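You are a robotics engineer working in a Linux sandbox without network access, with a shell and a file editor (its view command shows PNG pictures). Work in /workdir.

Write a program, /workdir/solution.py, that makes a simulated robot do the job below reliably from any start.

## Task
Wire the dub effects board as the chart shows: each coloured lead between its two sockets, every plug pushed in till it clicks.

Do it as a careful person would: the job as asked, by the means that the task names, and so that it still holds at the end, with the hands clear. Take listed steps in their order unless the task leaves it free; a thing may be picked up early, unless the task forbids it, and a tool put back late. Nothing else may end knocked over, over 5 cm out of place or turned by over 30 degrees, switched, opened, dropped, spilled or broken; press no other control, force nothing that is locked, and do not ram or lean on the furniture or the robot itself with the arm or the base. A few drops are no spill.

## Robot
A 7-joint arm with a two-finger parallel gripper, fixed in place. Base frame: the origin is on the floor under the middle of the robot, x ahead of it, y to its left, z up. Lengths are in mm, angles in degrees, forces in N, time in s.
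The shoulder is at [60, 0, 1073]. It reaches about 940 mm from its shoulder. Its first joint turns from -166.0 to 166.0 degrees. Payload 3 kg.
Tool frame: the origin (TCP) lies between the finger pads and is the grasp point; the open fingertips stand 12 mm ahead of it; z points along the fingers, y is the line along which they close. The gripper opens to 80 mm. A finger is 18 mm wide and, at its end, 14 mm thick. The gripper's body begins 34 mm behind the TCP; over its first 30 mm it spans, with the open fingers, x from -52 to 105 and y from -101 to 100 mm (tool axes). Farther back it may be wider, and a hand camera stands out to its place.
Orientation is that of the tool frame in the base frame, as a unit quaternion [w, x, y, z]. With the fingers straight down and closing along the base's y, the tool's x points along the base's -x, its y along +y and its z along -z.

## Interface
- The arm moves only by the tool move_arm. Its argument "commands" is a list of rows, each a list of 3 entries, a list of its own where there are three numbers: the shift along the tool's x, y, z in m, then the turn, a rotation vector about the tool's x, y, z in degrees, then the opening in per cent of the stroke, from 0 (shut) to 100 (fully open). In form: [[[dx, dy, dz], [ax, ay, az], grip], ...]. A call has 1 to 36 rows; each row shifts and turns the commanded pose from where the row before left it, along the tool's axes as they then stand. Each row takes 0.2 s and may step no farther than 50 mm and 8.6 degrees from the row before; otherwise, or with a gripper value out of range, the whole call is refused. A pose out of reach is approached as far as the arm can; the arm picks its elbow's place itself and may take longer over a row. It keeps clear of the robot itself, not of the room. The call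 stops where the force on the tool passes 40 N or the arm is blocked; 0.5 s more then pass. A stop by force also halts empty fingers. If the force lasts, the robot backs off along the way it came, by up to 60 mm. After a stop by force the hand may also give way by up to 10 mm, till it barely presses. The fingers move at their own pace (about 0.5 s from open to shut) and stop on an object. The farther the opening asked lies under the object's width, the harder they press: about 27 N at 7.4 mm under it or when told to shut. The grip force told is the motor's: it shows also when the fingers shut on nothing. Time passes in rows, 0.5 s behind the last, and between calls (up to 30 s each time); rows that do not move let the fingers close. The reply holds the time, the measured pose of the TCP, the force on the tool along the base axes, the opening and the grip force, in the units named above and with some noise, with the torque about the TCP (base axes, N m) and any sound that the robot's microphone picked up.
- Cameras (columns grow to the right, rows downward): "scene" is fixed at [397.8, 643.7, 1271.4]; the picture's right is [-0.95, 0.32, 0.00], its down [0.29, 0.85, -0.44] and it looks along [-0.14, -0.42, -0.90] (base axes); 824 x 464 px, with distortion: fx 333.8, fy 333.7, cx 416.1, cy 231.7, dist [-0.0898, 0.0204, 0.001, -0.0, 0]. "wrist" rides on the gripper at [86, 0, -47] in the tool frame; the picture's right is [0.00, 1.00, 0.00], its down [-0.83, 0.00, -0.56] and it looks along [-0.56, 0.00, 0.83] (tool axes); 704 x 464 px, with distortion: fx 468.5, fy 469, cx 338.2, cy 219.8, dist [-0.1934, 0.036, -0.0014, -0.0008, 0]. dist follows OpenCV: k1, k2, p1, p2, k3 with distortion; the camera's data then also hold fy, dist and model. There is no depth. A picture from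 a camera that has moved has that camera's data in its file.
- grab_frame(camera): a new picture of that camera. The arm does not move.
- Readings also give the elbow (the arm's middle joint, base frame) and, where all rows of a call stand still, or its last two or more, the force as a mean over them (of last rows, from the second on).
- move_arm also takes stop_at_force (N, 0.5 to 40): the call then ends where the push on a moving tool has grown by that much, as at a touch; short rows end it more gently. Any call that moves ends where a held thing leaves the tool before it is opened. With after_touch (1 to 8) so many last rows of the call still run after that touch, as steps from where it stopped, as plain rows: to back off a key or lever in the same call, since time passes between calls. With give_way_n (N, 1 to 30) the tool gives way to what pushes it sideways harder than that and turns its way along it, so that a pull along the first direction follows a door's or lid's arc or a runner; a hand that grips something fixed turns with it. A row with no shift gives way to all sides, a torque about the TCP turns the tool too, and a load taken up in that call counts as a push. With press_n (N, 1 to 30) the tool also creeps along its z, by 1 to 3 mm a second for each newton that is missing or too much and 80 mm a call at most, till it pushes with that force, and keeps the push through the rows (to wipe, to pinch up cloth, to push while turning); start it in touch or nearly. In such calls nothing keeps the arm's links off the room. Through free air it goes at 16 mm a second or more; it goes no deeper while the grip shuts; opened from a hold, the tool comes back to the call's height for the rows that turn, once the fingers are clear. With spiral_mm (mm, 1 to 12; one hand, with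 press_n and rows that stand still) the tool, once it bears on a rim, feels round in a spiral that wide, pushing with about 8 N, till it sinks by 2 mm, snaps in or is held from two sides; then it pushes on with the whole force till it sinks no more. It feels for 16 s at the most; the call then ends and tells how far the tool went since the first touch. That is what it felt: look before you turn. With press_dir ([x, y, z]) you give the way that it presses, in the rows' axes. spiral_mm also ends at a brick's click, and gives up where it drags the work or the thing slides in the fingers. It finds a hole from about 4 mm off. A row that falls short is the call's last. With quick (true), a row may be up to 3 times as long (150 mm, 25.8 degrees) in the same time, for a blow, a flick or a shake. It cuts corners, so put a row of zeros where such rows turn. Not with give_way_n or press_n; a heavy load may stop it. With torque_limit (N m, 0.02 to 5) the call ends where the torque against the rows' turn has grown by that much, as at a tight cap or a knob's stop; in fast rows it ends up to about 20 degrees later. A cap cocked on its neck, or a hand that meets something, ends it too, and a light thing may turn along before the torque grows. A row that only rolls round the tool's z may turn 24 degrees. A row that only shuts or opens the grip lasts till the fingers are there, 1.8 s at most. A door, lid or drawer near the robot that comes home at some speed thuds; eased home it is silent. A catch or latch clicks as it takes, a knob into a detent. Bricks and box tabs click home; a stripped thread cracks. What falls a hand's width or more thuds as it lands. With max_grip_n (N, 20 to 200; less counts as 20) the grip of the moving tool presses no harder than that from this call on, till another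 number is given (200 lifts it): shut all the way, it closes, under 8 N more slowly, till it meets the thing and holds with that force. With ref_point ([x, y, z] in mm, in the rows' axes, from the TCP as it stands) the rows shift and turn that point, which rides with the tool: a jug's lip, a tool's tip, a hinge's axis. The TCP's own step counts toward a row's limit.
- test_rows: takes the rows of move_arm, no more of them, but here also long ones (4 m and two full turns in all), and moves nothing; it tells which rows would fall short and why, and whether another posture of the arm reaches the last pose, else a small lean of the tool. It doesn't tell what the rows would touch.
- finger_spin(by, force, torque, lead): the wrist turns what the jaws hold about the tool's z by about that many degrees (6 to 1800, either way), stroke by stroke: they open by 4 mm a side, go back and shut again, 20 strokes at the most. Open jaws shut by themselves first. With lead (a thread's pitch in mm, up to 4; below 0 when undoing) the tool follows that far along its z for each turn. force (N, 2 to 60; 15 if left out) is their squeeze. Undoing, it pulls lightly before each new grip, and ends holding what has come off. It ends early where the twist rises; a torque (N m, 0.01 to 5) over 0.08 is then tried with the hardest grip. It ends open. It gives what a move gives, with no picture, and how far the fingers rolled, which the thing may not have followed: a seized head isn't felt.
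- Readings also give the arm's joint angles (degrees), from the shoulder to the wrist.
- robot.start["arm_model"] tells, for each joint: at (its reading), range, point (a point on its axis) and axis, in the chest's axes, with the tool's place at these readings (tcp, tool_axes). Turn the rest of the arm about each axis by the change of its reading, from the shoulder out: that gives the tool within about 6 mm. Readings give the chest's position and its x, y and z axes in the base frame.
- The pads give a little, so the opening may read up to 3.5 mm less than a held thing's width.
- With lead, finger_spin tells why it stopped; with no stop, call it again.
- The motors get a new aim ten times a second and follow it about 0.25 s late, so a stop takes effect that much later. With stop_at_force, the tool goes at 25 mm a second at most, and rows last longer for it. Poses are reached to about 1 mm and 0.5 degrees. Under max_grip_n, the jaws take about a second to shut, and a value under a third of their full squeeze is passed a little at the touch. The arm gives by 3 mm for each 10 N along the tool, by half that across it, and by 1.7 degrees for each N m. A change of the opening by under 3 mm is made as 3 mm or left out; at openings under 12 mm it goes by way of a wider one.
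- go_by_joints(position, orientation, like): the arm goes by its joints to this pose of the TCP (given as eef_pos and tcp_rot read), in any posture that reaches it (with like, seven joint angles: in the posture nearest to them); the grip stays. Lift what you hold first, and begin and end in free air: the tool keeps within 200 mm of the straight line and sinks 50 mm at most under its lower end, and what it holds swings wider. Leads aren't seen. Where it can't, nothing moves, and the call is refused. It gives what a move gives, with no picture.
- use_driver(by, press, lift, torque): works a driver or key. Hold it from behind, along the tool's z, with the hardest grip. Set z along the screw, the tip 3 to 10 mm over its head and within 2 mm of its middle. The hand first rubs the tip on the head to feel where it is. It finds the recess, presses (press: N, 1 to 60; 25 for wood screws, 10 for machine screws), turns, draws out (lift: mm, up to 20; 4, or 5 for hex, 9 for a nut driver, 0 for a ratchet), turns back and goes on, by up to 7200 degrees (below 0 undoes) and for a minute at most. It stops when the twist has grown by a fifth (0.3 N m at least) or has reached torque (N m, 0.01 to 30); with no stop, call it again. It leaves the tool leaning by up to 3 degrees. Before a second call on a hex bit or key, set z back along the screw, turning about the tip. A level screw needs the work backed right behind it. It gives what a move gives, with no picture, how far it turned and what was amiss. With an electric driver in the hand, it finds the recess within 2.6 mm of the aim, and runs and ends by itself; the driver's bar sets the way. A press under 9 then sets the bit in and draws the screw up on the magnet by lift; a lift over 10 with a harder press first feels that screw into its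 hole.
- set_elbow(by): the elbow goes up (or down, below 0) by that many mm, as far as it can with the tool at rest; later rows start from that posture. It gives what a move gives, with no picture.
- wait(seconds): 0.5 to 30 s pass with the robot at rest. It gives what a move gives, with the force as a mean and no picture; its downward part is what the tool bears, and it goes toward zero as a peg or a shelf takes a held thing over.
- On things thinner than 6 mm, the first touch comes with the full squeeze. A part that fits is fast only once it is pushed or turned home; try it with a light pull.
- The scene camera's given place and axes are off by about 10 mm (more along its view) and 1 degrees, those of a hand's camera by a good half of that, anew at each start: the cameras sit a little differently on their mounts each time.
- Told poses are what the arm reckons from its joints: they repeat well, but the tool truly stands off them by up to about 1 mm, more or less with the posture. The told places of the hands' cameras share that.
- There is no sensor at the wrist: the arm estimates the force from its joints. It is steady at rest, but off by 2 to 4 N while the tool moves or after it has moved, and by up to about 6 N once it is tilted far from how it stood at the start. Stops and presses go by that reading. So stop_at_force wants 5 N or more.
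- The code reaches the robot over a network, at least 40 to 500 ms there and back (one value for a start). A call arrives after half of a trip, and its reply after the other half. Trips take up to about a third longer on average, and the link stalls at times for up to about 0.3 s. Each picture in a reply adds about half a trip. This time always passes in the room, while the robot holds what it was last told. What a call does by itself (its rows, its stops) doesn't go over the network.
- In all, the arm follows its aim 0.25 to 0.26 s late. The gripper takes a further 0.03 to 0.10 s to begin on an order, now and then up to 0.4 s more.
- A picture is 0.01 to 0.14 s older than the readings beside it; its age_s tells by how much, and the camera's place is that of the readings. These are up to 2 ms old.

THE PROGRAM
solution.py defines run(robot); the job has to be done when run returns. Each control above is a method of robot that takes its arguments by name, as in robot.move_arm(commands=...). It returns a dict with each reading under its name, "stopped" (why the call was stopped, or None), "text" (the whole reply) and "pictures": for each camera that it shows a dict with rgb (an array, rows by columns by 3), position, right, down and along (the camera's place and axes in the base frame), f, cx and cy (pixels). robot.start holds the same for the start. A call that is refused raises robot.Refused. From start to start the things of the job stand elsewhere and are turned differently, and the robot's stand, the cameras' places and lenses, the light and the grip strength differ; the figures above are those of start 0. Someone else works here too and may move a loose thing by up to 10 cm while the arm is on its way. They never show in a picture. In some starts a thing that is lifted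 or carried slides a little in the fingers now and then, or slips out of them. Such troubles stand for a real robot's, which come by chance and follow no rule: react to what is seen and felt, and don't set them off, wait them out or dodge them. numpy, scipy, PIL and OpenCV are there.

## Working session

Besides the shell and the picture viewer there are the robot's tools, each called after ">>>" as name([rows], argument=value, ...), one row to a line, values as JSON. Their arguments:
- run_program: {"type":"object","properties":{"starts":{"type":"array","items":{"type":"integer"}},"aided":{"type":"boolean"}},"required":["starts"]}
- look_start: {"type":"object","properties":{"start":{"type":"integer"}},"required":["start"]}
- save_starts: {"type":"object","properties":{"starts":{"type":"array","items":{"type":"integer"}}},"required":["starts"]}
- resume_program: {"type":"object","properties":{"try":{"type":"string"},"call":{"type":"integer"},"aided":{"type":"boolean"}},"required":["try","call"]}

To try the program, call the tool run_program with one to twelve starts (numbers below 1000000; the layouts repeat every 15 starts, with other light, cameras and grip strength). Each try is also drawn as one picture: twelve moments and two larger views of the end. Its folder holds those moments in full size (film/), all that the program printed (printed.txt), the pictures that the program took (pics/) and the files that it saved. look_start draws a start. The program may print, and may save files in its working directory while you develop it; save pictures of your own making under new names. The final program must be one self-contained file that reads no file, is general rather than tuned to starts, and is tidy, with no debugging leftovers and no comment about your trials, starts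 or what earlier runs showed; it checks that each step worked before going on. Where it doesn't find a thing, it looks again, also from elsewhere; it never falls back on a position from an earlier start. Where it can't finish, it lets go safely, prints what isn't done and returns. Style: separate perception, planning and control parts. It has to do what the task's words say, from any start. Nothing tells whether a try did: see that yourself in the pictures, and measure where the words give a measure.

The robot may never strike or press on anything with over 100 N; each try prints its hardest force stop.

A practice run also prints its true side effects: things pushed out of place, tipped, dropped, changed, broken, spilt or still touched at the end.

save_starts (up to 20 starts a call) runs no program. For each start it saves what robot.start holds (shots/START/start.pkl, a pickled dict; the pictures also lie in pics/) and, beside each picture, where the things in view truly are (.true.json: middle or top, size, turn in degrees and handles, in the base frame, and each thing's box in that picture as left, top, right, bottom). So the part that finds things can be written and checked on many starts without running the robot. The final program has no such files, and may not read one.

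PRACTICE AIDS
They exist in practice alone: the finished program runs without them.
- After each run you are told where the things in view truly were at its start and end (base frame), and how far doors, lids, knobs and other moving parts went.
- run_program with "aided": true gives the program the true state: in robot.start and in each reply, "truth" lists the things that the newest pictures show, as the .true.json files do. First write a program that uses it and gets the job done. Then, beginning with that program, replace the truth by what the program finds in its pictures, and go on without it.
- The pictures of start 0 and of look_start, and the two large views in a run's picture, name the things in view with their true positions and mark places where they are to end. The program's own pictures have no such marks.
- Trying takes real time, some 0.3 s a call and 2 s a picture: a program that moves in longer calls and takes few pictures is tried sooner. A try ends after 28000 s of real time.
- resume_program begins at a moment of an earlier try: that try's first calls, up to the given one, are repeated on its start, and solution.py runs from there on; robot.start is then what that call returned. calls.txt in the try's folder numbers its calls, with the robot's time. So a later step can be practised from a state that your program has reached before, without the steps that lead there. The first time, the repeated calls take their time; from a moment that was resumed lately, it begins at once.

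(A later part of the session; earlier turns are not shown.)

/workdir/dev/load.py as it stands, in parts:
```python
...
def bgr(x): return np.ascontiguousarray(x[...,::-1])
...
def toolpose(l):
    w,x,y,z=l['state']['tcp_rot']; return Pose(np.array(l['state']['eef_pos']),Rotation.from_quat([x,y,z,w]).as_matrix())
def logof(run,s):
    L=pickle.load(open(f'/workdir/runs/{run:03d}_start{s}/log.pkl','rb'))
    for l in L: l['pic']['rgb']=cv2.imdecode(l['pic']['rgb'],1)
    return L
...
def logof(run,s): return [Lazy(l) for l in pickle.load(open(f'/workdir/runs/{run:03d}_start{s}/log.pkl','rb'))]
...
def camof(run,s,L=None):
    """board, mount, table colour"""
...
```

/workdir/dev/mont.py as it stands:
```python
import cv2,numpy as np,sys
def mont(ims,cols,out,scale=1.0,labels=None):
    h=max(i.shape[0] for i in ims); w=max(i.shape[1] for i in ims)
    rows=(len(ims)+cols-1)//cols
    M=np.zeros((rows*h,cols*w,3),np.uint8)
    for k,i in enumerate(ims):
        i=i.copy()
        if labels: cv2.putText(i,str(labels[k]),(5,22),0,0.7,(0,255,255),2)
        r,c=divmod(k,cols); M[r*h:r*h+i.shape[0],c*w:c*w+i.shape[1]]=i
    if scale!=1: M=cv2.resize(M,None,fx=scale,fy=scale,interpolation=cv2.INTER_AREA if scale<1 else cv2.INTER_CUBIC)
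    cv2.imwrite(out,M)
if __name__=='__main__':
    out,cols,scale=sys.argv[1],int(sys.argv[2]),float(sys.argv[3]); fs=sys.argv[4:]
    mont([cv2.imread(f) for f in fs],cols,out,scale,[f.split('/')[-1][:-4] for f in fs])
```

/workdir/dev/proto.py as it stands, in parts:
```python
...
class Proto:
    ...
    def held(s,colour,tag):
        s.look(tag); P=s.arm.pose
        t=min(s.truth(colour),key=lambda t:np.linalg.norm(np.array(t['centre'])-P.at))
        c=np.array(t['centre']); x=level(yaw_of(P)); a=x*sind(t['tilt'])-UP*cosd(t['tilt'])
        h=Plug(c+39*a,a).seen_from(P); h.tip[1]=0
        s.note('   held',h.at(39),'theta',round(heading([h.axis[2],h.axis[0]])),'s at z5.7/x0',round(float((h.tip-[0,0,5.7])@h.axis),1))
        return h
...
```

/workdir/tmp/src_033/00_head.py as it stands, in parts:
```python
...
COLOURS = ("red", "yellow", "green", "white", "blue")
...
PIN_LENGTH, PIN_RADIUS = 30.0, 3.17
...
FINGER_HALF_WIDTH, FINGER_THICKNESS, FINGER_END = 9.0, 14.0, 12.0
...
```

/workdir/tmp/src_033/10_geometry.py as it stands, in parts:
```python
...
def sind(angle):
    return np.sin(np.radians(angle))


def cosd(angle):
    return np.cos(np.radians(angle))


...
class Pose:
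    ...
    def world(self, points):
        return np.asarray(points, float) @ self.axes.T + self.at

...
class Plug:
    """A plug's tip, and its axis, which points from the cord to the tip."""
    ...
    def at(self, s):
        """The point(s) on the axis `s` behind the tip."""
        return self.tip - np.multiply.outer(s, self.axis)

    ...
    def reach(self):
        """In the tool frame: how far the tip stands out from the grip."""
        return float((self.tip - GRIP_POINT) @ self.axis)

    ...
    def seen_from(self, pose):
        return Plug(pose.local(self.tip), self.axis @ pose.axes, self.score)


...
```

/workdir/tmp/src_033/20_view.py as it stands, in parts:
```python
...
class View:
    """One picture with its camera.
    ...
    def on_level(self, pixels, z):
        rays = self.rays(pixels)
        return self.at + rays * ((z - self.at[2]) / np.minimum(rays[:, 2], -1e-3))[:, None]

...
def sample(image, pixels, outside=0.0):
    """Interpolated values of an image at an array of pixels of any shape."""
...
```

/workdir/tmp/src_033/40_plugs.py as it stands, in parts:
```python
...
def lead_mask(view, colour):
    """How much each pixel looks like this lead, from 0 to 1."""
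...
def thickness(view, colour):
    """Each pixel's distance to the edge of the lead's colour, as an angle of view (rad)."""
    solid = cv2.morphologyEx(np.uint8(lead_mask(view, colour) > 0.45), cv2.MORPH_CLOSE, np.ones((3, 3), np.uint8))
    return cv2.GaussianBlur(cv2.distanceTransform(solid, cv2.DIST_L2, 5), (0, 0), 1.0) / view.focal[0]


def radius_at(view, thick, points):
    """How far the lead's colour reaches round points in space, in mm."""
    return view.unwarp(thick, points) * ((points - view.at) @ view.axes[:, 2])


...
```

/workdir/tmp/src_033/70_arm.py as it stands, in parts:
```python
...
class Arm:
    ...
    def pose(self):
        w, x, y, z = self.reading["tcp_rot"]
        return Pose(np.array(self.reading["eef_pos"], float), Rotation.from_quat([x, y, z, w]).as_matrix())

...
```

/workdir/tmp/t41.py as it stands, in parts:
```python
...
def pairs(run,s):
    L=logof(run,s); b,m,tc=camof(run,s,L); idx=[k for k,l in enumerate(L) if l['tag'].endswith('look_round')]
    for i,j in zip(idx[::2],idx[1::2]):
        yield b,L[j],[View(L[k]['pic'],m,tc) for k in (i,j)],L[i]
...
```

View /workdir/tmp/b.png

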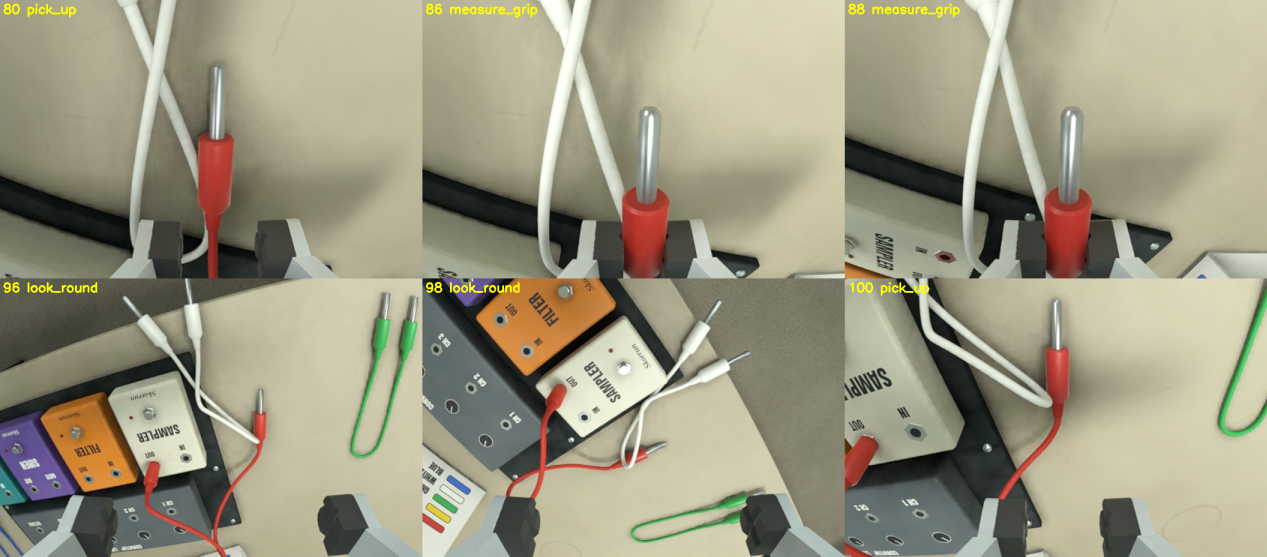

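```bash
cd /workdir && cat dev/resume.sh dev/build.sh dev/trace.py; sed -n 88,98p runs/033_start415/calls.txt; python3 tmp/t74.py 030 031 033 2>&1 | tail -32
```

```text
#!/bin/bash
# resume.sh RUN START 'python statements using j' : builds a solution that goes on from a logged state
cd /workdir; cat src/*.py dev/trace.py > solution.py
python3 - "$1" "$2" "$3" >> solution.py <<'P'
import sys
exec(open('/workdir/dev/load.py').read())
b,m,tc=camof(int(sys.argv[1]),int(sys.argv[2]))
print(f'''
def _do(j):
    j.board=Board({list(map(float,b.at))},{b.yaw}); j.hand=Hand(j.arm,j.board); j.arm.mount=np.array({list(map(float,m))}); j.arm.table_colour=np.array({list(map(float,tc))})
    j.wiring=dict(red=["SAMPLER OUT","FILTER IN"],yellow=["FILTER OUT","CH 1"],green=["SIREN OUT","CH 2"],white=["ECHO OUT","RETURN"],blue=["ECHO IN","SEND"])
    ALL={{s for p in j.wiring.values() for s in p}}; _G['r'].state.setdefault('time',0); _G['colour']='red'
    {sys.argv[3]}
Job.do=_do; _CAP=9999
''')
P
python3 -c "import solution"
#!/bin/bash
cd /workdir
python3 - "$1" <<'P'
import glob,sys
parts=[open(p).read().strip('\n') for p in sorted(glob.glob('src/*.py'))]
if sys.argv[1]!='final': parts.append(open('dev/trace.py').read())
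open('solution.py','w').write('\n\n\n'.join(parts)+'\n')
P
python3 -c "import solution" && wc -l solution.py


# ======== development tracing
import pickle, traceback, time as _time
np.set_printoptions(precision=1, suppress=True, linewidth=200)
class Rec:
    def __init__(s,robot): s.r=robot; s.start=robot.start; s.Refused=robot.Refused; s.log=[]; s.state={k:v for k,v in robot.start.items() if k!='pictures'}; s.n=0; s.truth=robot.start.get('truth')
    def __getattr__(s,name):
        def call(**kw):
            if s.state['time']>_CAP: raise _Cap()
            r=getattr(s.r,name)(**kw); s.n+=1
            if 'eef_pos' in r: s.state={k:v for k,v in r.items() if k not in('pictures','truth','text')}
            if name=='grab_frame':
                s.truth=r.get('truth'); p=dict(r['pictures'][kw['camera']]); p['rgb']=cv2.imencode('.png',p['rgb'])[1]
                s.log.append(dict(tag='/'.join(_stack),colour=_G.get('colour'),call=s.n,cam=kw['camera'],pic=p,truth=r.get('truth'),state=s.state))
            elif r.get('stopped') or r.get('heard'): _note('   !',name,(r.get('stopped') or '')[:70],r.get('heard') or '',_where())
            if name!='grab_frame': print(f"[{s.n}] {'/'.join(_stack[-2:])} {name} {len(kw.get('commands',[]))} {_where(1)} {r.get('heard') or ''} {(r.get('stopped') or '')[:40]}",file=_G['c'],flush=True)
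            return r
        return call
class _Cap(BaseException): pass
_CAP=2400
_stack=[]; _G={}
def _note(*a): print(f"[{_G['r'].n}]",*a,file=_G['f'],flush=True)
def _i(x): return '('+','.join(str(int(round(float(k)))) for k in x)+')'
def _where(fine=0):
    j=_G['job']; st=_G['r'].state; b=j.board
    if fine and b: return f"t{st['time']:.0f} aim{b.local(j.arm.aim.at)} at{b.local(st['eef_pos'])} F{np.array(st['contact_force'])@b.axes} gap{st['finger_gap']} q{_i(st['joint angles'])}"
    return f"t{st['time']:.0f} at{_i(b.local(st['eef_pos']) if b else st['eef_pos'])} F{_i(st['contact_force'])} gap{st['finger_gap']} q{_i(st['joint angles'])}"
def _pl(p):
    b=_G['job'].board
    return 'None' if p is None else f"{_i(b.local(p.at(39)))}h{wrap(heading(p.axis)-b.yaw):.0f}d{np.degrees(np.arcsin(-p.axis[2])):.0f}s{p.score:.2f}"
def _tr(c):
    b=_G['job'].board
    return 'T:'+' '.join(f"{_i(b.local(t['centre']))}t{t['tilt']:.0f}" for t in _G['r'].truth or [] if t['name']==f'{c} plug')
def _th():
    P=_G['job'].arm.pose; ts=[t for t in _G['r'].truth or [] if t['name']==f"{_G['colour']} plug"]
    if not ts: return ''
    t=min(ts,key=lambda t:np.linalg.norm(np.array(t['centre'])-P.at)); x=level(P.yaw); a=x*sind(t['tilt'])-UP*cosd(t['tilt'])
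    return 'T:'+_h(Plug(np.array(t['centre'])+39*a,a).seen_from(P))
def _h(h): g=h.at(h.reach); return f"sw{h.swing:.0f} reach{h.reach:.1f} grip({g[0]:.1f},{g[2]:.1f}) tip{h.tip}"
def _wrap(owner,name,show=None):
    f=owner[name] if isinstance(owner,dict) else getattr(owner,name)
    def g(*a,**k):
        _stack.append(name)
        if name=='wire': _G['colour']=a[1]
        try: r=f(*a,**k)
        except Setback as e:
            if not getattr(e,'told',0): e.told=1; _note('SETBACK','/'.join(_stack[1:]),e,_where())
            raise
        finally: _stack.pop()
        if show:
            try: s=show(r,*a,**k)
            except Exception as e: s='trace error '+repr(e)
            if s is not None: _note(name,s)
        return r
    if isinstance(owner,dict): owner[name]=g
    else: setattr(owner,name,g)
_w=lambda r,*a,**k:_where()
_wrap(Job,'find_board',lambda r,j:f"{[float(x) for x in j.board.at]} {j.board.yaw} {[float(x) for x in j.arm.mount]}")
_wrap(Job,'find_wiring'); _wrap(Job,'find_leads',lambda r,j:' '.join(c+_i(j.board.local(j.last_seen[c])) if c in j.last_seen else c+'?' for c in COLOURS))
_wrap(Job,'wire',lambda r,j,c:f'{c} ======== '+_where())
_wrap(Job,'look_round',lambda r,j,c,p,t:f"{c} {_i(j.board.local(p))} {[_pl(x) for x in r]} {_tr(c)}")
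_wrap(Job,'inspect',lambda r,j:f"{len(j.home)} {j.loose} {r} "+' '.join(f"{_i(j.board.local(t['centre']))}" for t in _G['r'].truth or [] if t['name'].endswith('plug')))
_wrap(Job,'recover',_w); _wrap(Job,'insert'); _wrap(Job,'pick_up'); _wrap(Job,'stand_upright'); _wrap(Job,'grip_in',_w); _wrap(Job,'pull_out',_w); _wrap(Job,'make_sure',_w)
_wrap(globals(),'plug_again',lambda r,v,c,p:f"{_pl(r)} {_tr(c)}")
_wrap(globals(),'held_plug',lambda r,v,c,e,s:f"{_h(r)} sc{r.score:.2f} n{len(v)} {_th()}")
_wrap(globals(),'height_in_socket',lambda r,v,b,s,c:f"{s} {r}" if (r is None and s in _G['job'].home) or (r is not None and abs(r)>2) or len(v)==1 else None)
_wrap(Hand,'pick',lambda r,h,g:f"open{g.opening:.0f} slide{(g.entry.at-g.pose.at)@g.pose.axes[:,0]:.0f} shove{np.linalg.norm(g.shove):.0f} cost{g.cost:.1f} yaw{wrap(g.pose.yaw-h.board.yaw):.0f} dz{r.at[2]-g.pose.at[2]:.1f} "+_where())
_wrap(Hand,'feed_pin',lambda r,h,s,held,yaw:f"{s} yaw{wrap(yaw-h.board.yaw):.0f} "+_where())
_wrap(Hand,'push_home',lambda r,h,s,**k:f"{s} {r} "+_where())
_wrap(globals(),'plan_carry',lambda r,*a:f'{r[0]:.0f} {r[1]:.0f}' if r[1]>140 else None); _wrap(Hand,'brush',lambda r,h,s,k:f'{k@h.board.axes} '+_where())
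for _n in('swing_upright','lay_out','put_down','grip_standing'): _wrap(Hand,_n,_w)
for _n in('measure_grip','hover','release','withdraw'): _wrap(Hand,_n)
_run=run; _init=Job.__init__
def _init2(s,robot): _G['job']=s; _init(s,robot)
Job.__init__=_init2
def run(robot):
    _G['r']=Rec(robot); _G['f']=open('notes.txt','w'); _G['c']=open('moves.txt','w')
    try: _run(_G['r'])
    except _Cap: print('CAPPED')
    except Exception: _note(traceback.format_exc()); print(traceback.format_exc()[-400:])
    finally: _note('END',_where(),f'cpu{_time.process_time():.0f}'); pickle.dump(_G['r'].log,open('log.pkl','wb'))
88 169.8 s grab_frame
89 174.4 s move_arm
90 180.2 s move_arm
91 181.3 s move_arm
92 187.4 s move_arm
93 188.6 s move_arm
94 196.0 s move_arm
95 200.6 s move_arm
96 200.8 s grab_frame
97 204.3 s move_arm
98 204.6 s grab_frame
387
(472, '030', 311, 538, 540, 'yellow', 'white')
(440, '030', 311, 33, 35, 'red', 'white')
(437, '030', 311, 590, 592, 'yellow', 'white')
(430, '033', 415, 86, 88, 'red', 'white')
(430, '030', 302, 134, 136, 'red', 'white')
(402, '030', 311, 85, 87, 'red', 'white')
(381, '030', 310, 192, 194, 'red', 'white')
(374, '030', 311, 438, 440, 'green', 'white')
(327, '033', 422, 36, 38, 'red', 'white')
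(295, '031', 409, 459, 461, 'green', 'white')
(292, '031', 407, 33, 35, 'red', 'white')
(289, '030', 311, 133, 135, 'blue', 'white')
(285, '030', 312, 395, 397, 'green', 'white')
(276, '030', 311, 188, 190, 'blue', 'white')
(270, '030', 312, 33, 35, 'red', 'white')
(269, '033', 418, 481, 483, 'yellow', 'white')
(269, '031', 405, 212, 214, 'red', 'white')
(264, '031', 405, 626, 628, 'yellow', 'white')
(264, '030', 312, 449, 451, 'yellow', 'white')
(263, '030', 312, 342, 344, 'green', 'white')
(261, '033', 418, 586, 588, 'yellow', 'white')
(248, '033', 418, 35, 37, 'red', 'white')
(244, '031', 405, 573, 575, 'yellow', 'white')
(244, '030', 311, 489, 491, 'green', 'white')
(236, '030', 312, 548, 550, 'yellow', 'white')
(233, '031', 405, 108, 110, 'blue', 'white')
(232, '031', 405, 521, 523, 'green', 'white')
(230, '033', 414, 535, 537, 'yellow', 'white')
(224, '031', 411, 134, 136, 'red', 'white')
(222, '030', 314, 491, 493, 'yellow', 'white')
```

```bash
cd /workdir && dev/resume.sh 33 415 'a=j.arm; a.opening=24.0; a.look("scene"); a.look(); a.open_to(80.0); a.rest(5); a.look("scene"); a.look(); a.move(Pose(a.aim.at,tool_axes(a.aim.yaw+60))); a.rest(3); a.look("scene"); a.move(Pose(a.aim.at,tool_axes(a.aim.yaw-60))); a.rest(3); a.look("scene"); j.hand.view(j.board.point(-250,-30,-40),0,-8,340)'
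```

```text
(no output)
```

>>> resume_program(try="033_start415", call=94)

```text
start 415: the program ran to its end; ended at 216 s after 15 calls; force stops 0; side effects: none; picture: runs/034_start415/film.png
truly, at the start (base frame, mm): green patch lead middle [172.0, 778.0, 733.0]; green plug middle [62.0, 737.0, 737.0], turned -60.0 degrees; green plug middle [82.0, 703.0, 737.0], turned -59.0 degrees; white patch lead middle [310.0, 739.0, 736.0]; white plug middle [192.0, 744.0, 737.0], turned -83.0 degrees; white plug middle [199.0, 702.0, 737.0], turned -82.0 degrees; red patch lead middle [313.0, 767.0, 739.0]; red plug middle [246.0, 678.0, 737.0], turned 139.0 degrees; red plug middle [276.0, 657.0, 737.0], turned 164.0 degrees; blue patch lead middle [748.0, 383.0, 733.0]; blue plug middle [643.0, 331.0, 737.0], turned -54.0 degrees; blue plug middle [666.0, 299.0, 737.0], turned -54.0 degrees; yellow patch lead middle [707.0, 251.0, 733.0]; yellow plug middle [618.0, 175.0, 737.0], turned -40.0 degrees; yellow plug middle [649.0, 149.0, 737.0], turned -40.0 degrees
truly, at the end (base frame, mm): green patch lead middle [172.0, 778.0, 733.0]; green plug middle [62.0, 737.0, 737.0], turned -60.0 degrees; green plug middle [82.0, 703.0, 737.0], turned -59.0 degrees; white patch lead middle [257.0, 582.0, 748.0]; white plug middle [218.0, 473.0, 738.0], turned 174.0 degrees; white plug middle [184.0, 509.0, 738.0], turned -65.0 degrees; red patch lead middle [366.0, 631.0, 801.0]; red plug middle [262.0, 649.0, 738.0], turned 111.0 degrees; red plug middle [356.0, 552.0, 779.0], turned -120.0 degrees; yellow patch lead middle [707.0, 251.0, 733.0]; yellow plug middle [618.0, 175.0, 737.0], turned -40.0 degrees; yellow plug middle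 [649.0, 149.0, 737.0], turned -40.0 degrees
Not done: the red, yellow, green, white, blue lead
```

```bash
cd /workdir && cat runs/034_start415/moves.txt; python3 - <<'P'
exec(open('/workdir/dev/load.py').read())
L=logof(34,415); ims=[];lab=[]
for l in L:
    im=bgr(l['pic']['rgb'])
    if l['cam']=='scene': im=cv2.resize(im[60:400,330:824],(704,464))
    ims.append(im); lab.append(f"{l['call']}")
mont(ims,3,'/workdir/tmp/a.png',0.7,lab)
P
```

```text
[3]  move_arm 1 t198 aim[-194.9  -37.3  209.4] at[-194.9  -37.3  209.1] F[ 0.4 -0.8 -1.5] gap79.9 q(58,24,19,100,-26,70,-47) thud 
[4]  move_arm 5 t200 aim[-194.9  -37.3  209.4] at[-194.9  -37.3  209.1] F[ 0.4 -0.8 -1.5] gap79.9 q(58,24,19,100,-26,70,-47)  
[7]  move_arm 8 t203 aim[-194.9  -37.3  209.4] at[-195.   -36.6  209.6] F[0.4 0.4 1. ] gap79.9 q(42,20,30,109,-12,54,-117)  
[8]  move_arm 3 t204 aim[-194.9  -37.3  209.4] at[-194.9  -36.9  209.5] F[1.1 0.4 0.8] gap79.9 q(42,20,30,109,-12,54,-117)  
[10]  move_arm 8 t207 aim[-194.9  -37.3  209.4] at[-195.   -36.7  209.8] F[-0.4  0.6  0.1] gap79.9 q(49,19,22,109,-8,54,-59)  
[11]  move_arm 3 t209 aim[-194.9  -37.3  209.4] at[-195.   -36.6  209.7] F[-0.3  0.6  0.1] gap79.9 q(49,19,22,109,-8,54,-60)  
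[13]  move_arm 15 t213 aim[-194.9  -37.3  209.4] at[-249.2 -101.1  206.5] F[ 1.  -0.3  0.4] gap79.9 q(61,17,16,110,0,60,32)  
[15] withdraw move_arm 2 t216 aim[-250.  -101.5  206.5] at[-249.5 -101.2  255. ] F[ 1.5 -1.1 -0.2] gap79.9 q(61,14,16,107,0,67,31)  
```

View /workdir/tmp/a.png

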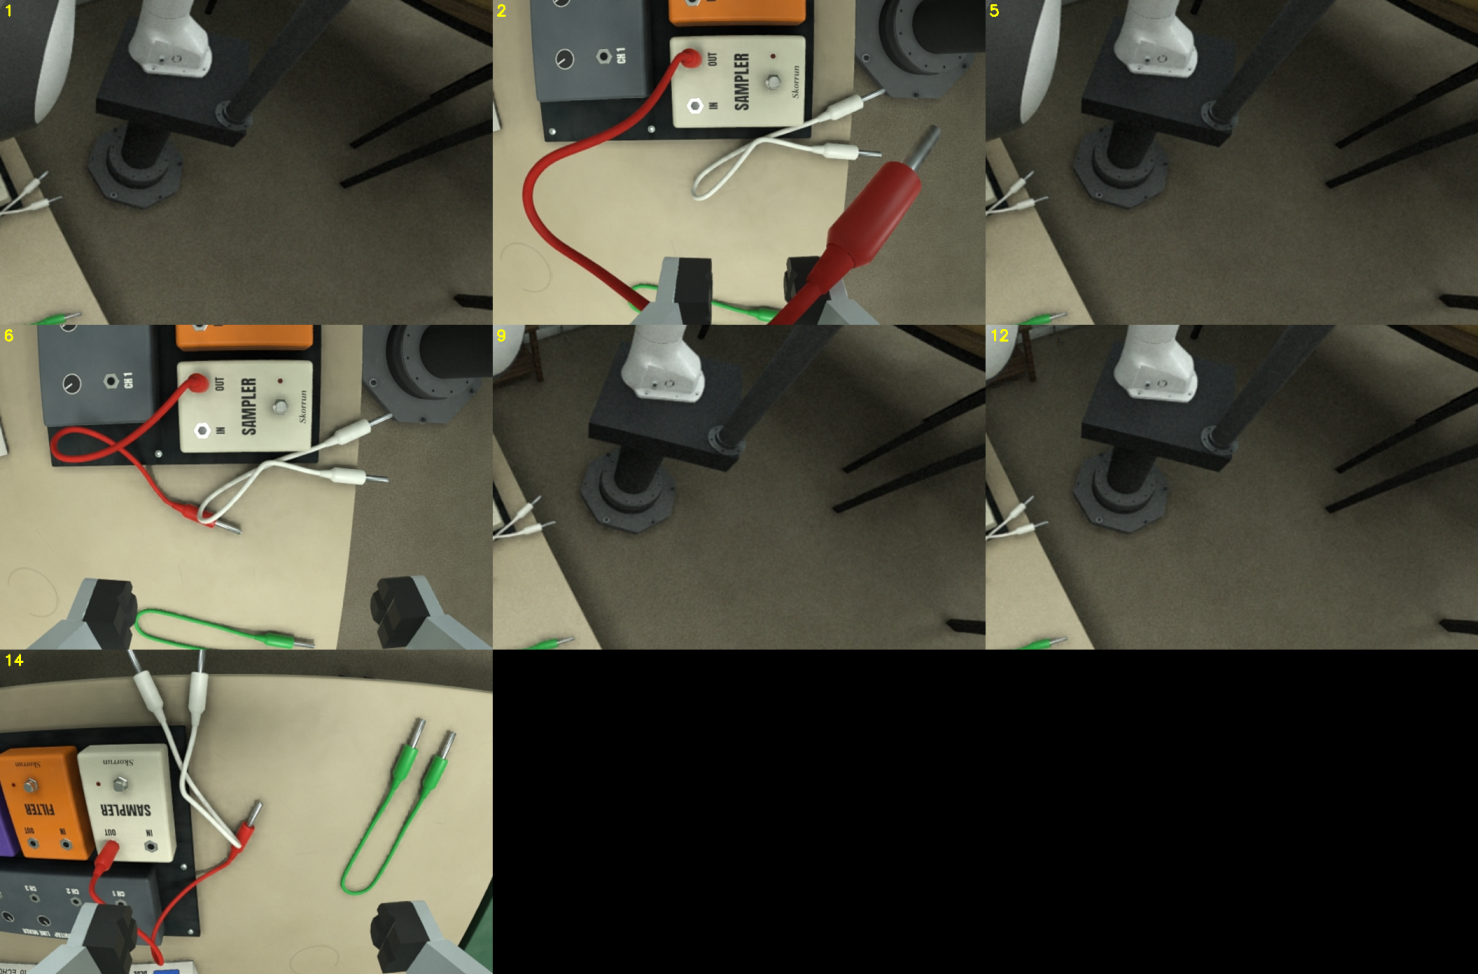

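```bash
cd /workdir && cat dev/load.py && ls runs | grep -c start && cat > tmp/t75.py <<'P'
exec(open('/workdir/dev/load.py').read())
# collect the post-pick picture pairs
import glob,re
out=[]
for r in sys.argv[1:]:
    for d in sorted(glob.glob(f'runs/{r}_start*')):
        s=int(d.split('start')[1])
        try: L=logof(int(r),s); b,m,tc=camof(int(r),s)
        except Exception as e: print(d,e); continue
        for i,l in enumerate(L[:-1]):
            if l['tag'].endswith('pick_up/measure_grip') and L[i+1]['tag']==l['tag'] and L[i-1]['tag']!=l['tag']:
                out.append((int(r),s,l['call'],L[i+1]['call'],l['colour']))
pickle.dump(out,open('tmp/pairs.pkl','wb')); print(len(out))
P
python3 tmp/t75.py 021 027 028 030 031 033
python3 - <<'P'
exec(open('/workdir/dev/load.py').read())
ims=[];lab=[]
for r,s,c1,c2 in [(30,311,538,540),(30,302,134,136),(33,422,36,38),(31,409,459,461),(30,310,192,194),(33,415,86,88)]:
    L=logof(r,s); b,m,tc=camof(r,s); D={l['call']:l for l in L}
    v1,v2=View(D[c1]['pic'],m,tc),View(D[c2]['pic'],m,tc)
    for v in (v1,v2):
        im=bgr(v.rgb).copy(); k=lead_mask(v,'white')>0.6; im[k]=(im[k]*0.5+np.array([127,0,127])).astype(np.uint8); ims.append(im); lab.append(f'{s} {c1}')
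mont(ims,4,'/workdir/tmp/a.png',0.55,lab)
P
```

```text
import glob,pickle,json,sys
sys.path.insert(0,'/workdir/dev')
from mont import mont
for _f in sorted(glob.glob('/workdir/src/*.py')):
    exec(compile(open(_f).read(),_f,'exec'),globals())
np.set_printoptions(precision=2, suppress=True, linewidth=160)
def bgr(x): return np.ascontiguousarray(x[...,::-1])
def loadlog(run):
    L=pickle.load(open(glob.glob(f'/workdir/runs/{run:03d}_*/log.pkl')[0],'rb'))
    for l in L: l['pic']['rgb']=cv2.imdecode(l['pic']['rgb'],1)
    return L
def toolpose(l):
    w,x,y,z=l['state']['tcp_rot']; return Pose(np.array(l['state']['eef_pos']),Rotation.from_quat([x,y,z,w]).as_matrix())
def logof(run,s):
    L=pickle.load(open(f'/workdir/runs/{run:03d}_start{s}/log.pkl','rb'))
    for l in L: l['pic']['rgb']=cv2.imdecode(l['pic']['rgb'],1)
    return L
def flat_truth(truth,colour):
    """initial plugs: direction away from the lead's centre"""
    lead=[t for t in truth if t['name']==colour+' patch lead']
    out=[]
    for t in truth:
        if t['name']==colour+' plug' and lead:
            c=np.array(t['centre']); a=max((level(t['yaw']+k*90) for k in range(4)),key=lambda a:a@(c-np.array(lead[0]['centre'])))
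            out.append(Plug(c+39*a,a))
    return out
S8=(19,20,27,33,7,10,8,2,21,14)
def calof(run,s):
    import re
    t=[l for l in open(f'/workdir/runs/{run:03d}_start{s}/notes.txt') if 'board' in l][0]
    x=[float(k) for k in re.findall(r'-?\d+\.\d+(?:e-?\d+)?',t.replace('float64',''))]
    return Board(x[:3],x[3]),np.array(x[4:10])
class Lazy(dict):
    def __getitem__(s,k):
        v=dict.__getitem__(s,k)
        return dict(v,rgb=cv2.imdecode(v['rgb'],1)) if k=='pic' else v
def logof(run,s): return [Lazy(l) for l in pickle.load(open(f'/workdir/runs/{run:03d}_start{s}/log.pkl','rb'))]
def true_held(l):
    P=toolpose(l); ts=[t for t in l['truth'] if t['name'].endswith('plug')]
    if not ts: return None,None
    t=min(ts,key=lambda t:np.linalg.norm(np.array(t['centre'])-P.world([0,0,10]))); c=np.array(t['centre'])
    if np.linalg.norm(c-P.at)>40: return None,None
    x=unit(np.cross(P.axes[:,1],-UP)); a=x*sind(t['tilt'])-UP*cosd(t['tilt'])
    return Plug(c+39*a,a).seen_from(P),t['name'].split()[0]
def theta(h): return heading([h.axis[2],h.axis[0]])
def draw(im,v,p,col=(0,0,255),off=(0,0),k=1):
    for q in outline(v,p.tip[None],p.axis[None])[0][0]: cv2.circle(im,tuple(np.int32(np.round((q-off+0.5)*k-0.5))),1,col,-1)
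_cal8=None
def camof(run,s,L=None):
    """board, mount, table colour"""
    global _cal8
    L=L or logof(run,s)
    if run==8:
        _cal8=_cal8 or pickle.load(open('/workdir/tmp/cal8.pkl','rb')); at,yaw,m=_cal8[s]; b=Board(at,yaw)
    else: b,m=calof(run,s)
    return b,m,table_colour([View(l['pic'],m) for l in L if l['tag'].endswith('board') and l['cam']=='wrist'][:5],b)
130
777
```

View /workdir/tmp/a.png

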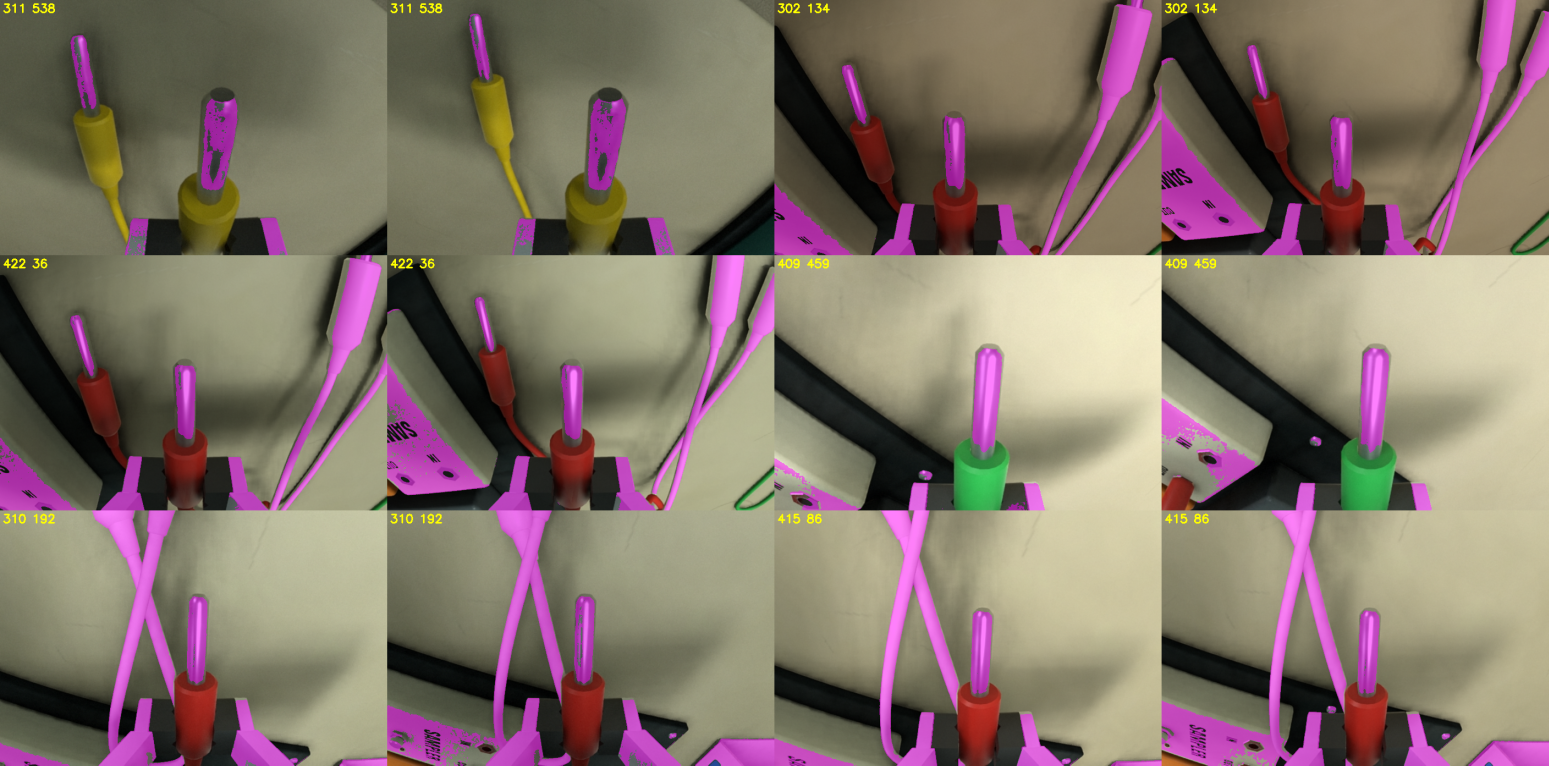

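```bash
cd /workdir && cat > tmp/t76.py <<'P'
exec(open('/workdir/dev/load.py').read())
def carried_share(before, after, pose, colour, table_z):
    rows, columns = np.nonzero(lead_mask(after, colour)[::3, ::3] > 0.6)
    pixels = 3.0 * np.column_stack([columns, rows])
    middle = after.pixels(pose.world([(x, 0, z) for x in range(10, 70, 5) for z in range(-10, 45, 5)]))
    fingers = after.pixels(pose.world([FINGER_HALF_WIDTH + 4, 0, FINGER_END]))
    pixels = pixels[(cdist(pixels, middle).min(axis=1) > 45) & (pixels[:, 1] < fingers[1])]
    if not len(pixels): return 0
    near, wide = (cv2.dilate(lead_mask(before, colour), np.ones((size, size), np.uint8)) for size in (7, 15))
    lying = before.pixels(after.on_level(pixels, table_z + 4))
    return int(np.sum((sample(near, pixels) > 0.5) & (sample(wide, lying, 1.0) < 0.3)))
P=pickle.load(open('tmp/pairs.pkl','rb')); out=[]; key=None
for r,s,c1,c2,col in P[int(sys.argv[1])::2]:
    if key!=(r,s): key=(r,s); L=logof(r,s); b,m,tc=camof(r,s,L); D={l['call']:l for l in L}
    v1,v2=View(D[c1]['pic'],m,tc),View(D[c2]['pic'],m,tc)
    for c in COLOURS:
        if c!=col: out.append((carried_share(v1,v2,toolpose(D[c2]),c,b.table_z),r,s,c1,c2,col,c))
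pickle.dump(out,open(f'tmp/ride{sys.argv[1]}.pkl','wb'))
P
(python3 tmp/t76.py 0 & python3 tmp/t76.py 1; wait); python3 - <<'P'
import pickle
o=sorted(pickle.load(open('/workdir/tmp/ride0.pkl','rb'))+pickle.load(open('/workdir/tmp/ride1.pkl','rb')),reverse=True)
for x in o[:25]: print(x)
P
```

```text
(1609, 21, 104, 314, 316, 'white', 'yellow')
(266, 30, 302, 134, 136, 'red', 'white')
(247, 33, 415, 86, 88, 'red', 'white')
(226, 28, 201, 387, 389, 'white', 'yellow')
(196, 30, 310, 192, 194, 'red', 'white')
(187, 33, 422, 36, 38, 'red', 'white')
(148, 28, 202, 34, 36, 'red', 'white')
(143, 27, 115, 201, 203, 'red', 'white')
(112, 31, 407, 33, 35, 'red', 'white')
(108, 21, 107, 128, 130, 'red', 'white')
(95, 28, 202, 109, 111, 'red', 'white')
(89, 28, 208, 332, 334, 'white', 'yellow')
(85, 27, 125, 86, 88, 'blue', 'white')
(53, 27, 115, 394, 396, 'white', 'blue')
(47, 28, 203, 342, 344, 'white', 'yellow')
(42, 33, 421, 155, 157, 'red', 'white')
(39, 21, 111, 35, 37, 'red', 'white')
(34, 30, 311, 538, 540, 'yellow', 'white')
(31, 33, 414, 36, 38, 'blue', 'white')
(31, 30, 313, 120, 122, 'blue', 'yellow')
(30, 33, 418, 215, 217, 'blue', 'yellow')
(26, 21, 109, 191, 193, 'blue', 'white')
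(25, 28, 203, 533, 535, 'yellow', 'white')
(24, 21, 110, 132, 134, 'red', 'white')
(22, 33, 418, 326, 328, 'white', 'yellow')
```

```bash
cd /workdir && python3 - <<'P'
exec(open('/workdir/dev/load.py').read())
ims=[];lab=[]
for r,s,c1,c2 in [(21,104,314,316),(28,201,387,389),(28,202,34,36),(27,115,201,203),(21,107,128,130),(28,202,109,111),(28,208,332,334),(27,125,86,88)]:
    L=logof(r,s); D={l['call']:l for l in L}
    for c in (c1,c2):
        ims.append(np.uint8(255*(bgr(D[c]['pic']['rgb'])/255)**0.75)); lab.append(f'{s} {c}')
mont(ims,4,'/workdir/tmp/a.png',0.55,lab)
P
grep -n -A8 "^\[31[0-9]\]" runs/021_start104/notes.txt | head -30
```

```text
85:[313] pick open28 slide-12 cost1.6 yaw-31 dz0.9 t613 at(337,-24,13) F(-1,0,-3) gap13.6 q(-5,46,12,96,-13,40,-90)
86:[316] held_plug sw79 reach52.4 grip(0.8,1.6) tip[52.2 -1.3 11.3] sc1.29 n2 
87-[320] swing_upright t632 at(203,-34,56) F(0,2,-1) gap13.9 q(26,35,-16,107,32,55,35)
88-[323] held_plug sw11 reach44.9 grip(-3.9,6.5) tip[ 5.  -0.4 50.5] sc1.33 n2 
89-[323] SETBACK stand_upright the plug sits badly in the fingers t634 at(203,-35,82) F(-1,-1,-1) gap13.9 q(26,32,-16,108,30,57,36)
90-[326]    ! move_arm stopped in row 13: the force on the tool changed by as much as was ask  t642 at(265,-50,9) F(0,0,1) gap13.9 q(29,40,-19,111,23,33,40)
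91-[328] put_down t645 at(264,-50,69) F(1,0,-2) gap45.0 q(32,32,-22,113,19,38,42)
92-[329] recover t652 at(264,-50,210) F(0,0,-2) gap45.0 q(35,18,-27,111,10,53,48)
93-[333] look_round white (265,-50,-28) ['(284,-89,-33)h-124d-1s0.99'] T:
94-[335] plug_again (284,-89,-33)h-124d-0s1.00 T:
```

View /workdir/tmp/a.png

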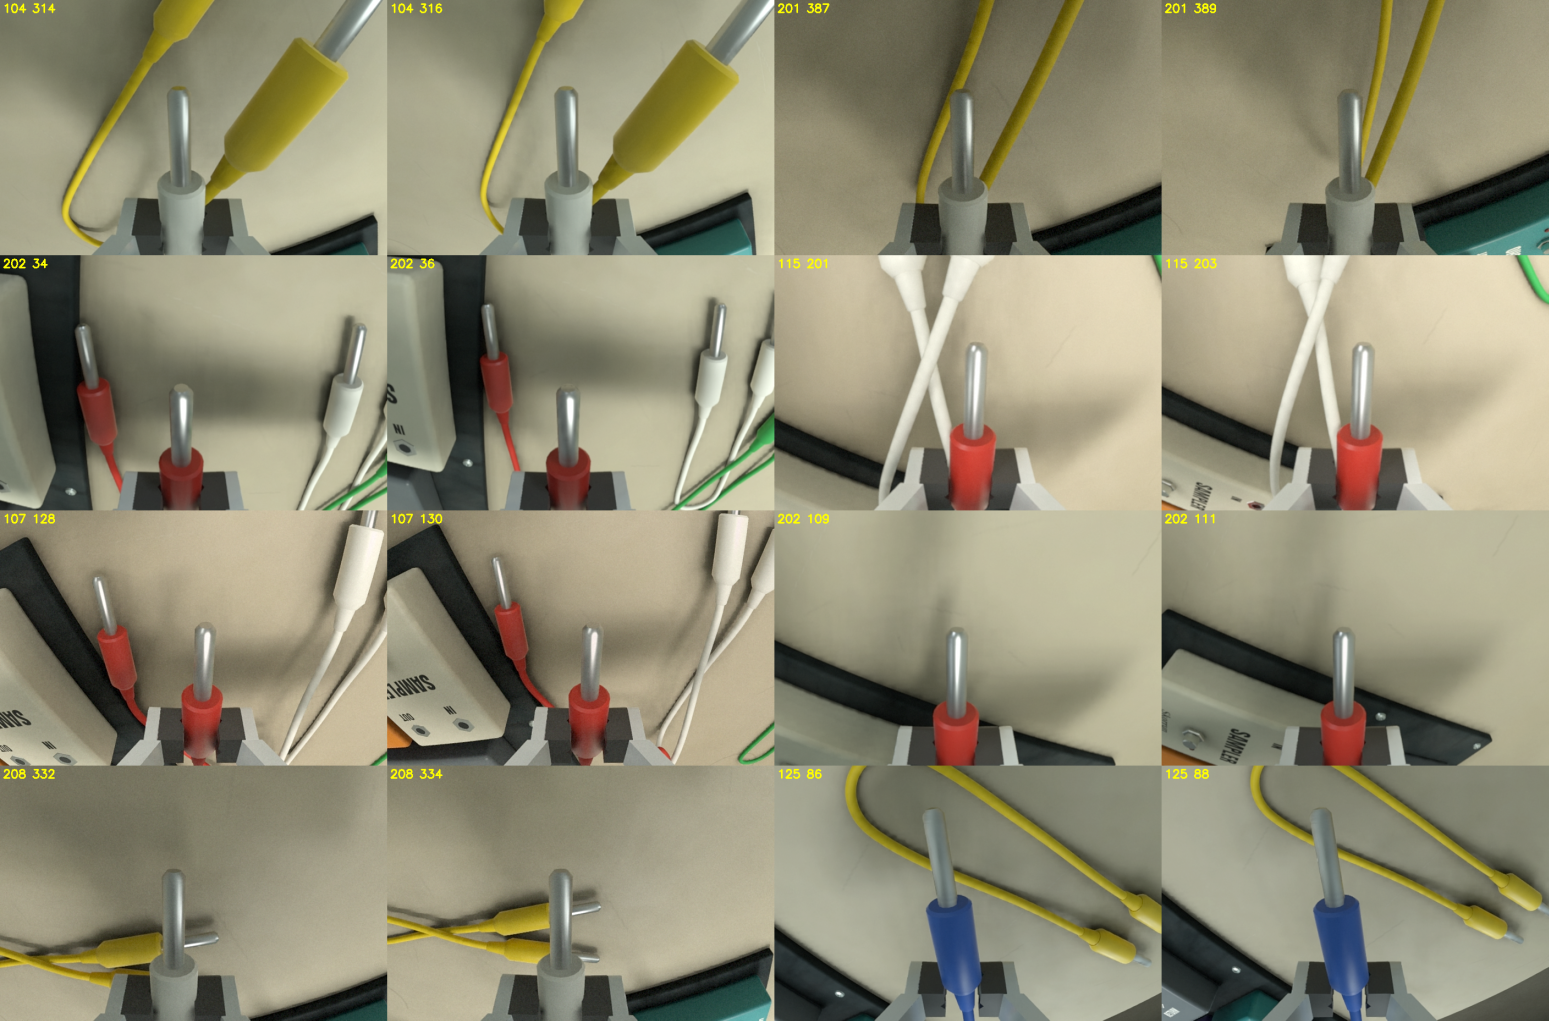

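```bash
cd /workdir && cat > tmp/t77.py <<'P'
exec(open('/workdir/dev/load.py').read())
import re
def beside(views, colour, held):
    """views in tool frame"""
    x, y = np.meshgrid(np.arange(14, 50, 1.0), np.arange(-24, 24.1, 0.5))
    points = np.stack([x, y, np.full_like(x, FINGER_END)], -1)
    pixels = views[0].pixels(points)
    pin = views[0].pixels(held.at(np.arange(0, PIN_LENGTH + 4, 1.0)))
    free = cdist(pixels.reshape(-1,2), pin).min(axis=1).reshape(x.shape) > 24
    r = np.array([radius_at(view, thickness(view, colour), points) for view in views])
    return r*free
P=pickle.load(open('tmp/pairs.pkl','rb')); out=[]; key=None
for r,s,c1,c2,col in P[int(sys.argv[1])::2]:
    if key!=(r,s):
        key=(r,s); L=logof(r,s); b,m,tc=camof(r,s,L); D={l['call']:l for l in L}; N=open(f'runs/{r:03d}_start{s}/notes.txt').read()
    g=next((g for c in (c2,c2+2) if (g:=re.search(rf'\[{c}\] held_plug sw(-?\d+) reach([\d.]+) grip\(.*?\) tip\[(.*?)\]',N))),None)
    if not g: continue
    sw=float(g[1]); held=Plug(np.array([float(k) for k in g[3].split()]),np.array([sind(sw),0,cosd(sw)]))
    vs=[View(D[c]['pic'],m,tc).seen_from(toolpose(D[c])) for c in (c1,c2)]
    for c in COLOURS:
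        if c!=col:
            R=beside(vs,c,held)
            if R.min(0).max()>0.8: out.append((R.astype(np.float16),r,s,c1,c2,col,c))
pickle.dump(out,open(f'tmp/ride{sys.argv[1]}.pkl','wb'))
P
(python3 tmp/t77.py 0 & python3 tmp/t77.py 1; wait); python3 - <<'P'
import pickle,numpy as np
o=pickle.load(open('/workdir/tmp/ride0.pkl','rb'))+pickle.load(open('/workdir/tmp/ride1.pkl','rb'))
print(len(o))
res=[]
for R,*k in o:
    R=R.astype(float); lo=R.min(0); hi=R.max(0)
    f=lambda t,d:int(((lo>t)&(hi<9)&(hi-lo<d)).any(0).sum())
    res.append((f(1.8,0.7),f(1.5,0.7),f(2.0,0.5),f(1.8,9),*k))
for x in sorted(res,reverse=True)[:22]: print(x)
P
```

```text
60
(24, 24, 24, 36, 21, 104, 314, 316, 'white', 'yellow')
(23, 30, 9, 23, 33, 415, 86, 88, 'red', 'white')
(17, 18, 17, 17, 31, 400, 34, 36, 'blue', 'white')
(11, 21, 4, 11, 30, 310, 192, 194, 'red', 'white')
(10, 22, 3, 10, 27, 115, 201, 203, 'red', 'white')
(8, 9, 7, 8, 27, 125, 86, 88, 'blue', 'white')
(7, 7, 6, 7, 28, 208, 332, 334, 'white', 'yellow')
(4, 6, 1, 4, 28, 208, 107, 109, 'blue', 'yellow')
(4, 5, 3, 9, 28, 201, 114, 116, 'red', 'white')
(4, 4, 3, 8, 27, 125, 111, 113, 'blue', 'yellow')
(3, 11, 0, 3, 28, 201, 387, 389, 'white', 'yellow')
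(3, 4, 1, 3, 28, 211, 86, 88, 'blue', 'yellow')
(2, 4, 0, 3, 33, 418, 326, 328, 'white', 'yellow')
(2, 2, 2, 3, 31, 408, 89, 91, 'red', 'white')
(1, 2, 0, 1, 27, 123, 94, 96, 'red', 'white')
(1, 1, 1, 2, 33, 422, 191, 193, 'blue', 'yellow')
(1, 1, 0, 1, 33, 421, 86, 88, 'blue', 'yellow')
(0, 2, 0, 0, 33, 418, 215, 217, 'blue', 'yellow')
(0, 0, 0, 4, 31, 411, 209, 211, 'red', 'white')
(0, 0, 0, 0, 33, 423, 88, 90, 'red', 'white')
(0, 0, 0, 0, 33, 419, 325, 327, 'white', 'yellow')
(0, 0, 0, 0, 33, 419, 111, 113, 'blue', 'yellow')
```

```bash
cd /workdir && python3 - <<'P'
exec(open('/workdir/dev/load.py').read())
ims=[];lab=[]
for r,s,c1,c2,col in [(31,400,34,36,'white'),(27,125,86,88,'white'),(28,208,107,109,'yellow'),(28,201,114,116,'white'),(27,125,111,113,'yellow'),(33,418,326,328,'yellow')]:
    L=logof(r,s); b,m,tc=camof(r,s); D={l['call']:l for l in L}
    for c in (c1,c2):
        v=View(D[c]['pic'],m,tc); im=np.uint8(255*(bgr(v.rgb)/255)**0.75); k=cv2.Canny(np.uint8(255*(lead_mask(v,col)>0.45)),50,100)>0; im[k]=(255,0,255); ims.append(im); lab.append(f'{s} {c}')
mont(ims,4,'/workdir/tmp/a.png',0.55,lab)
P
```

```text
(no output)
```

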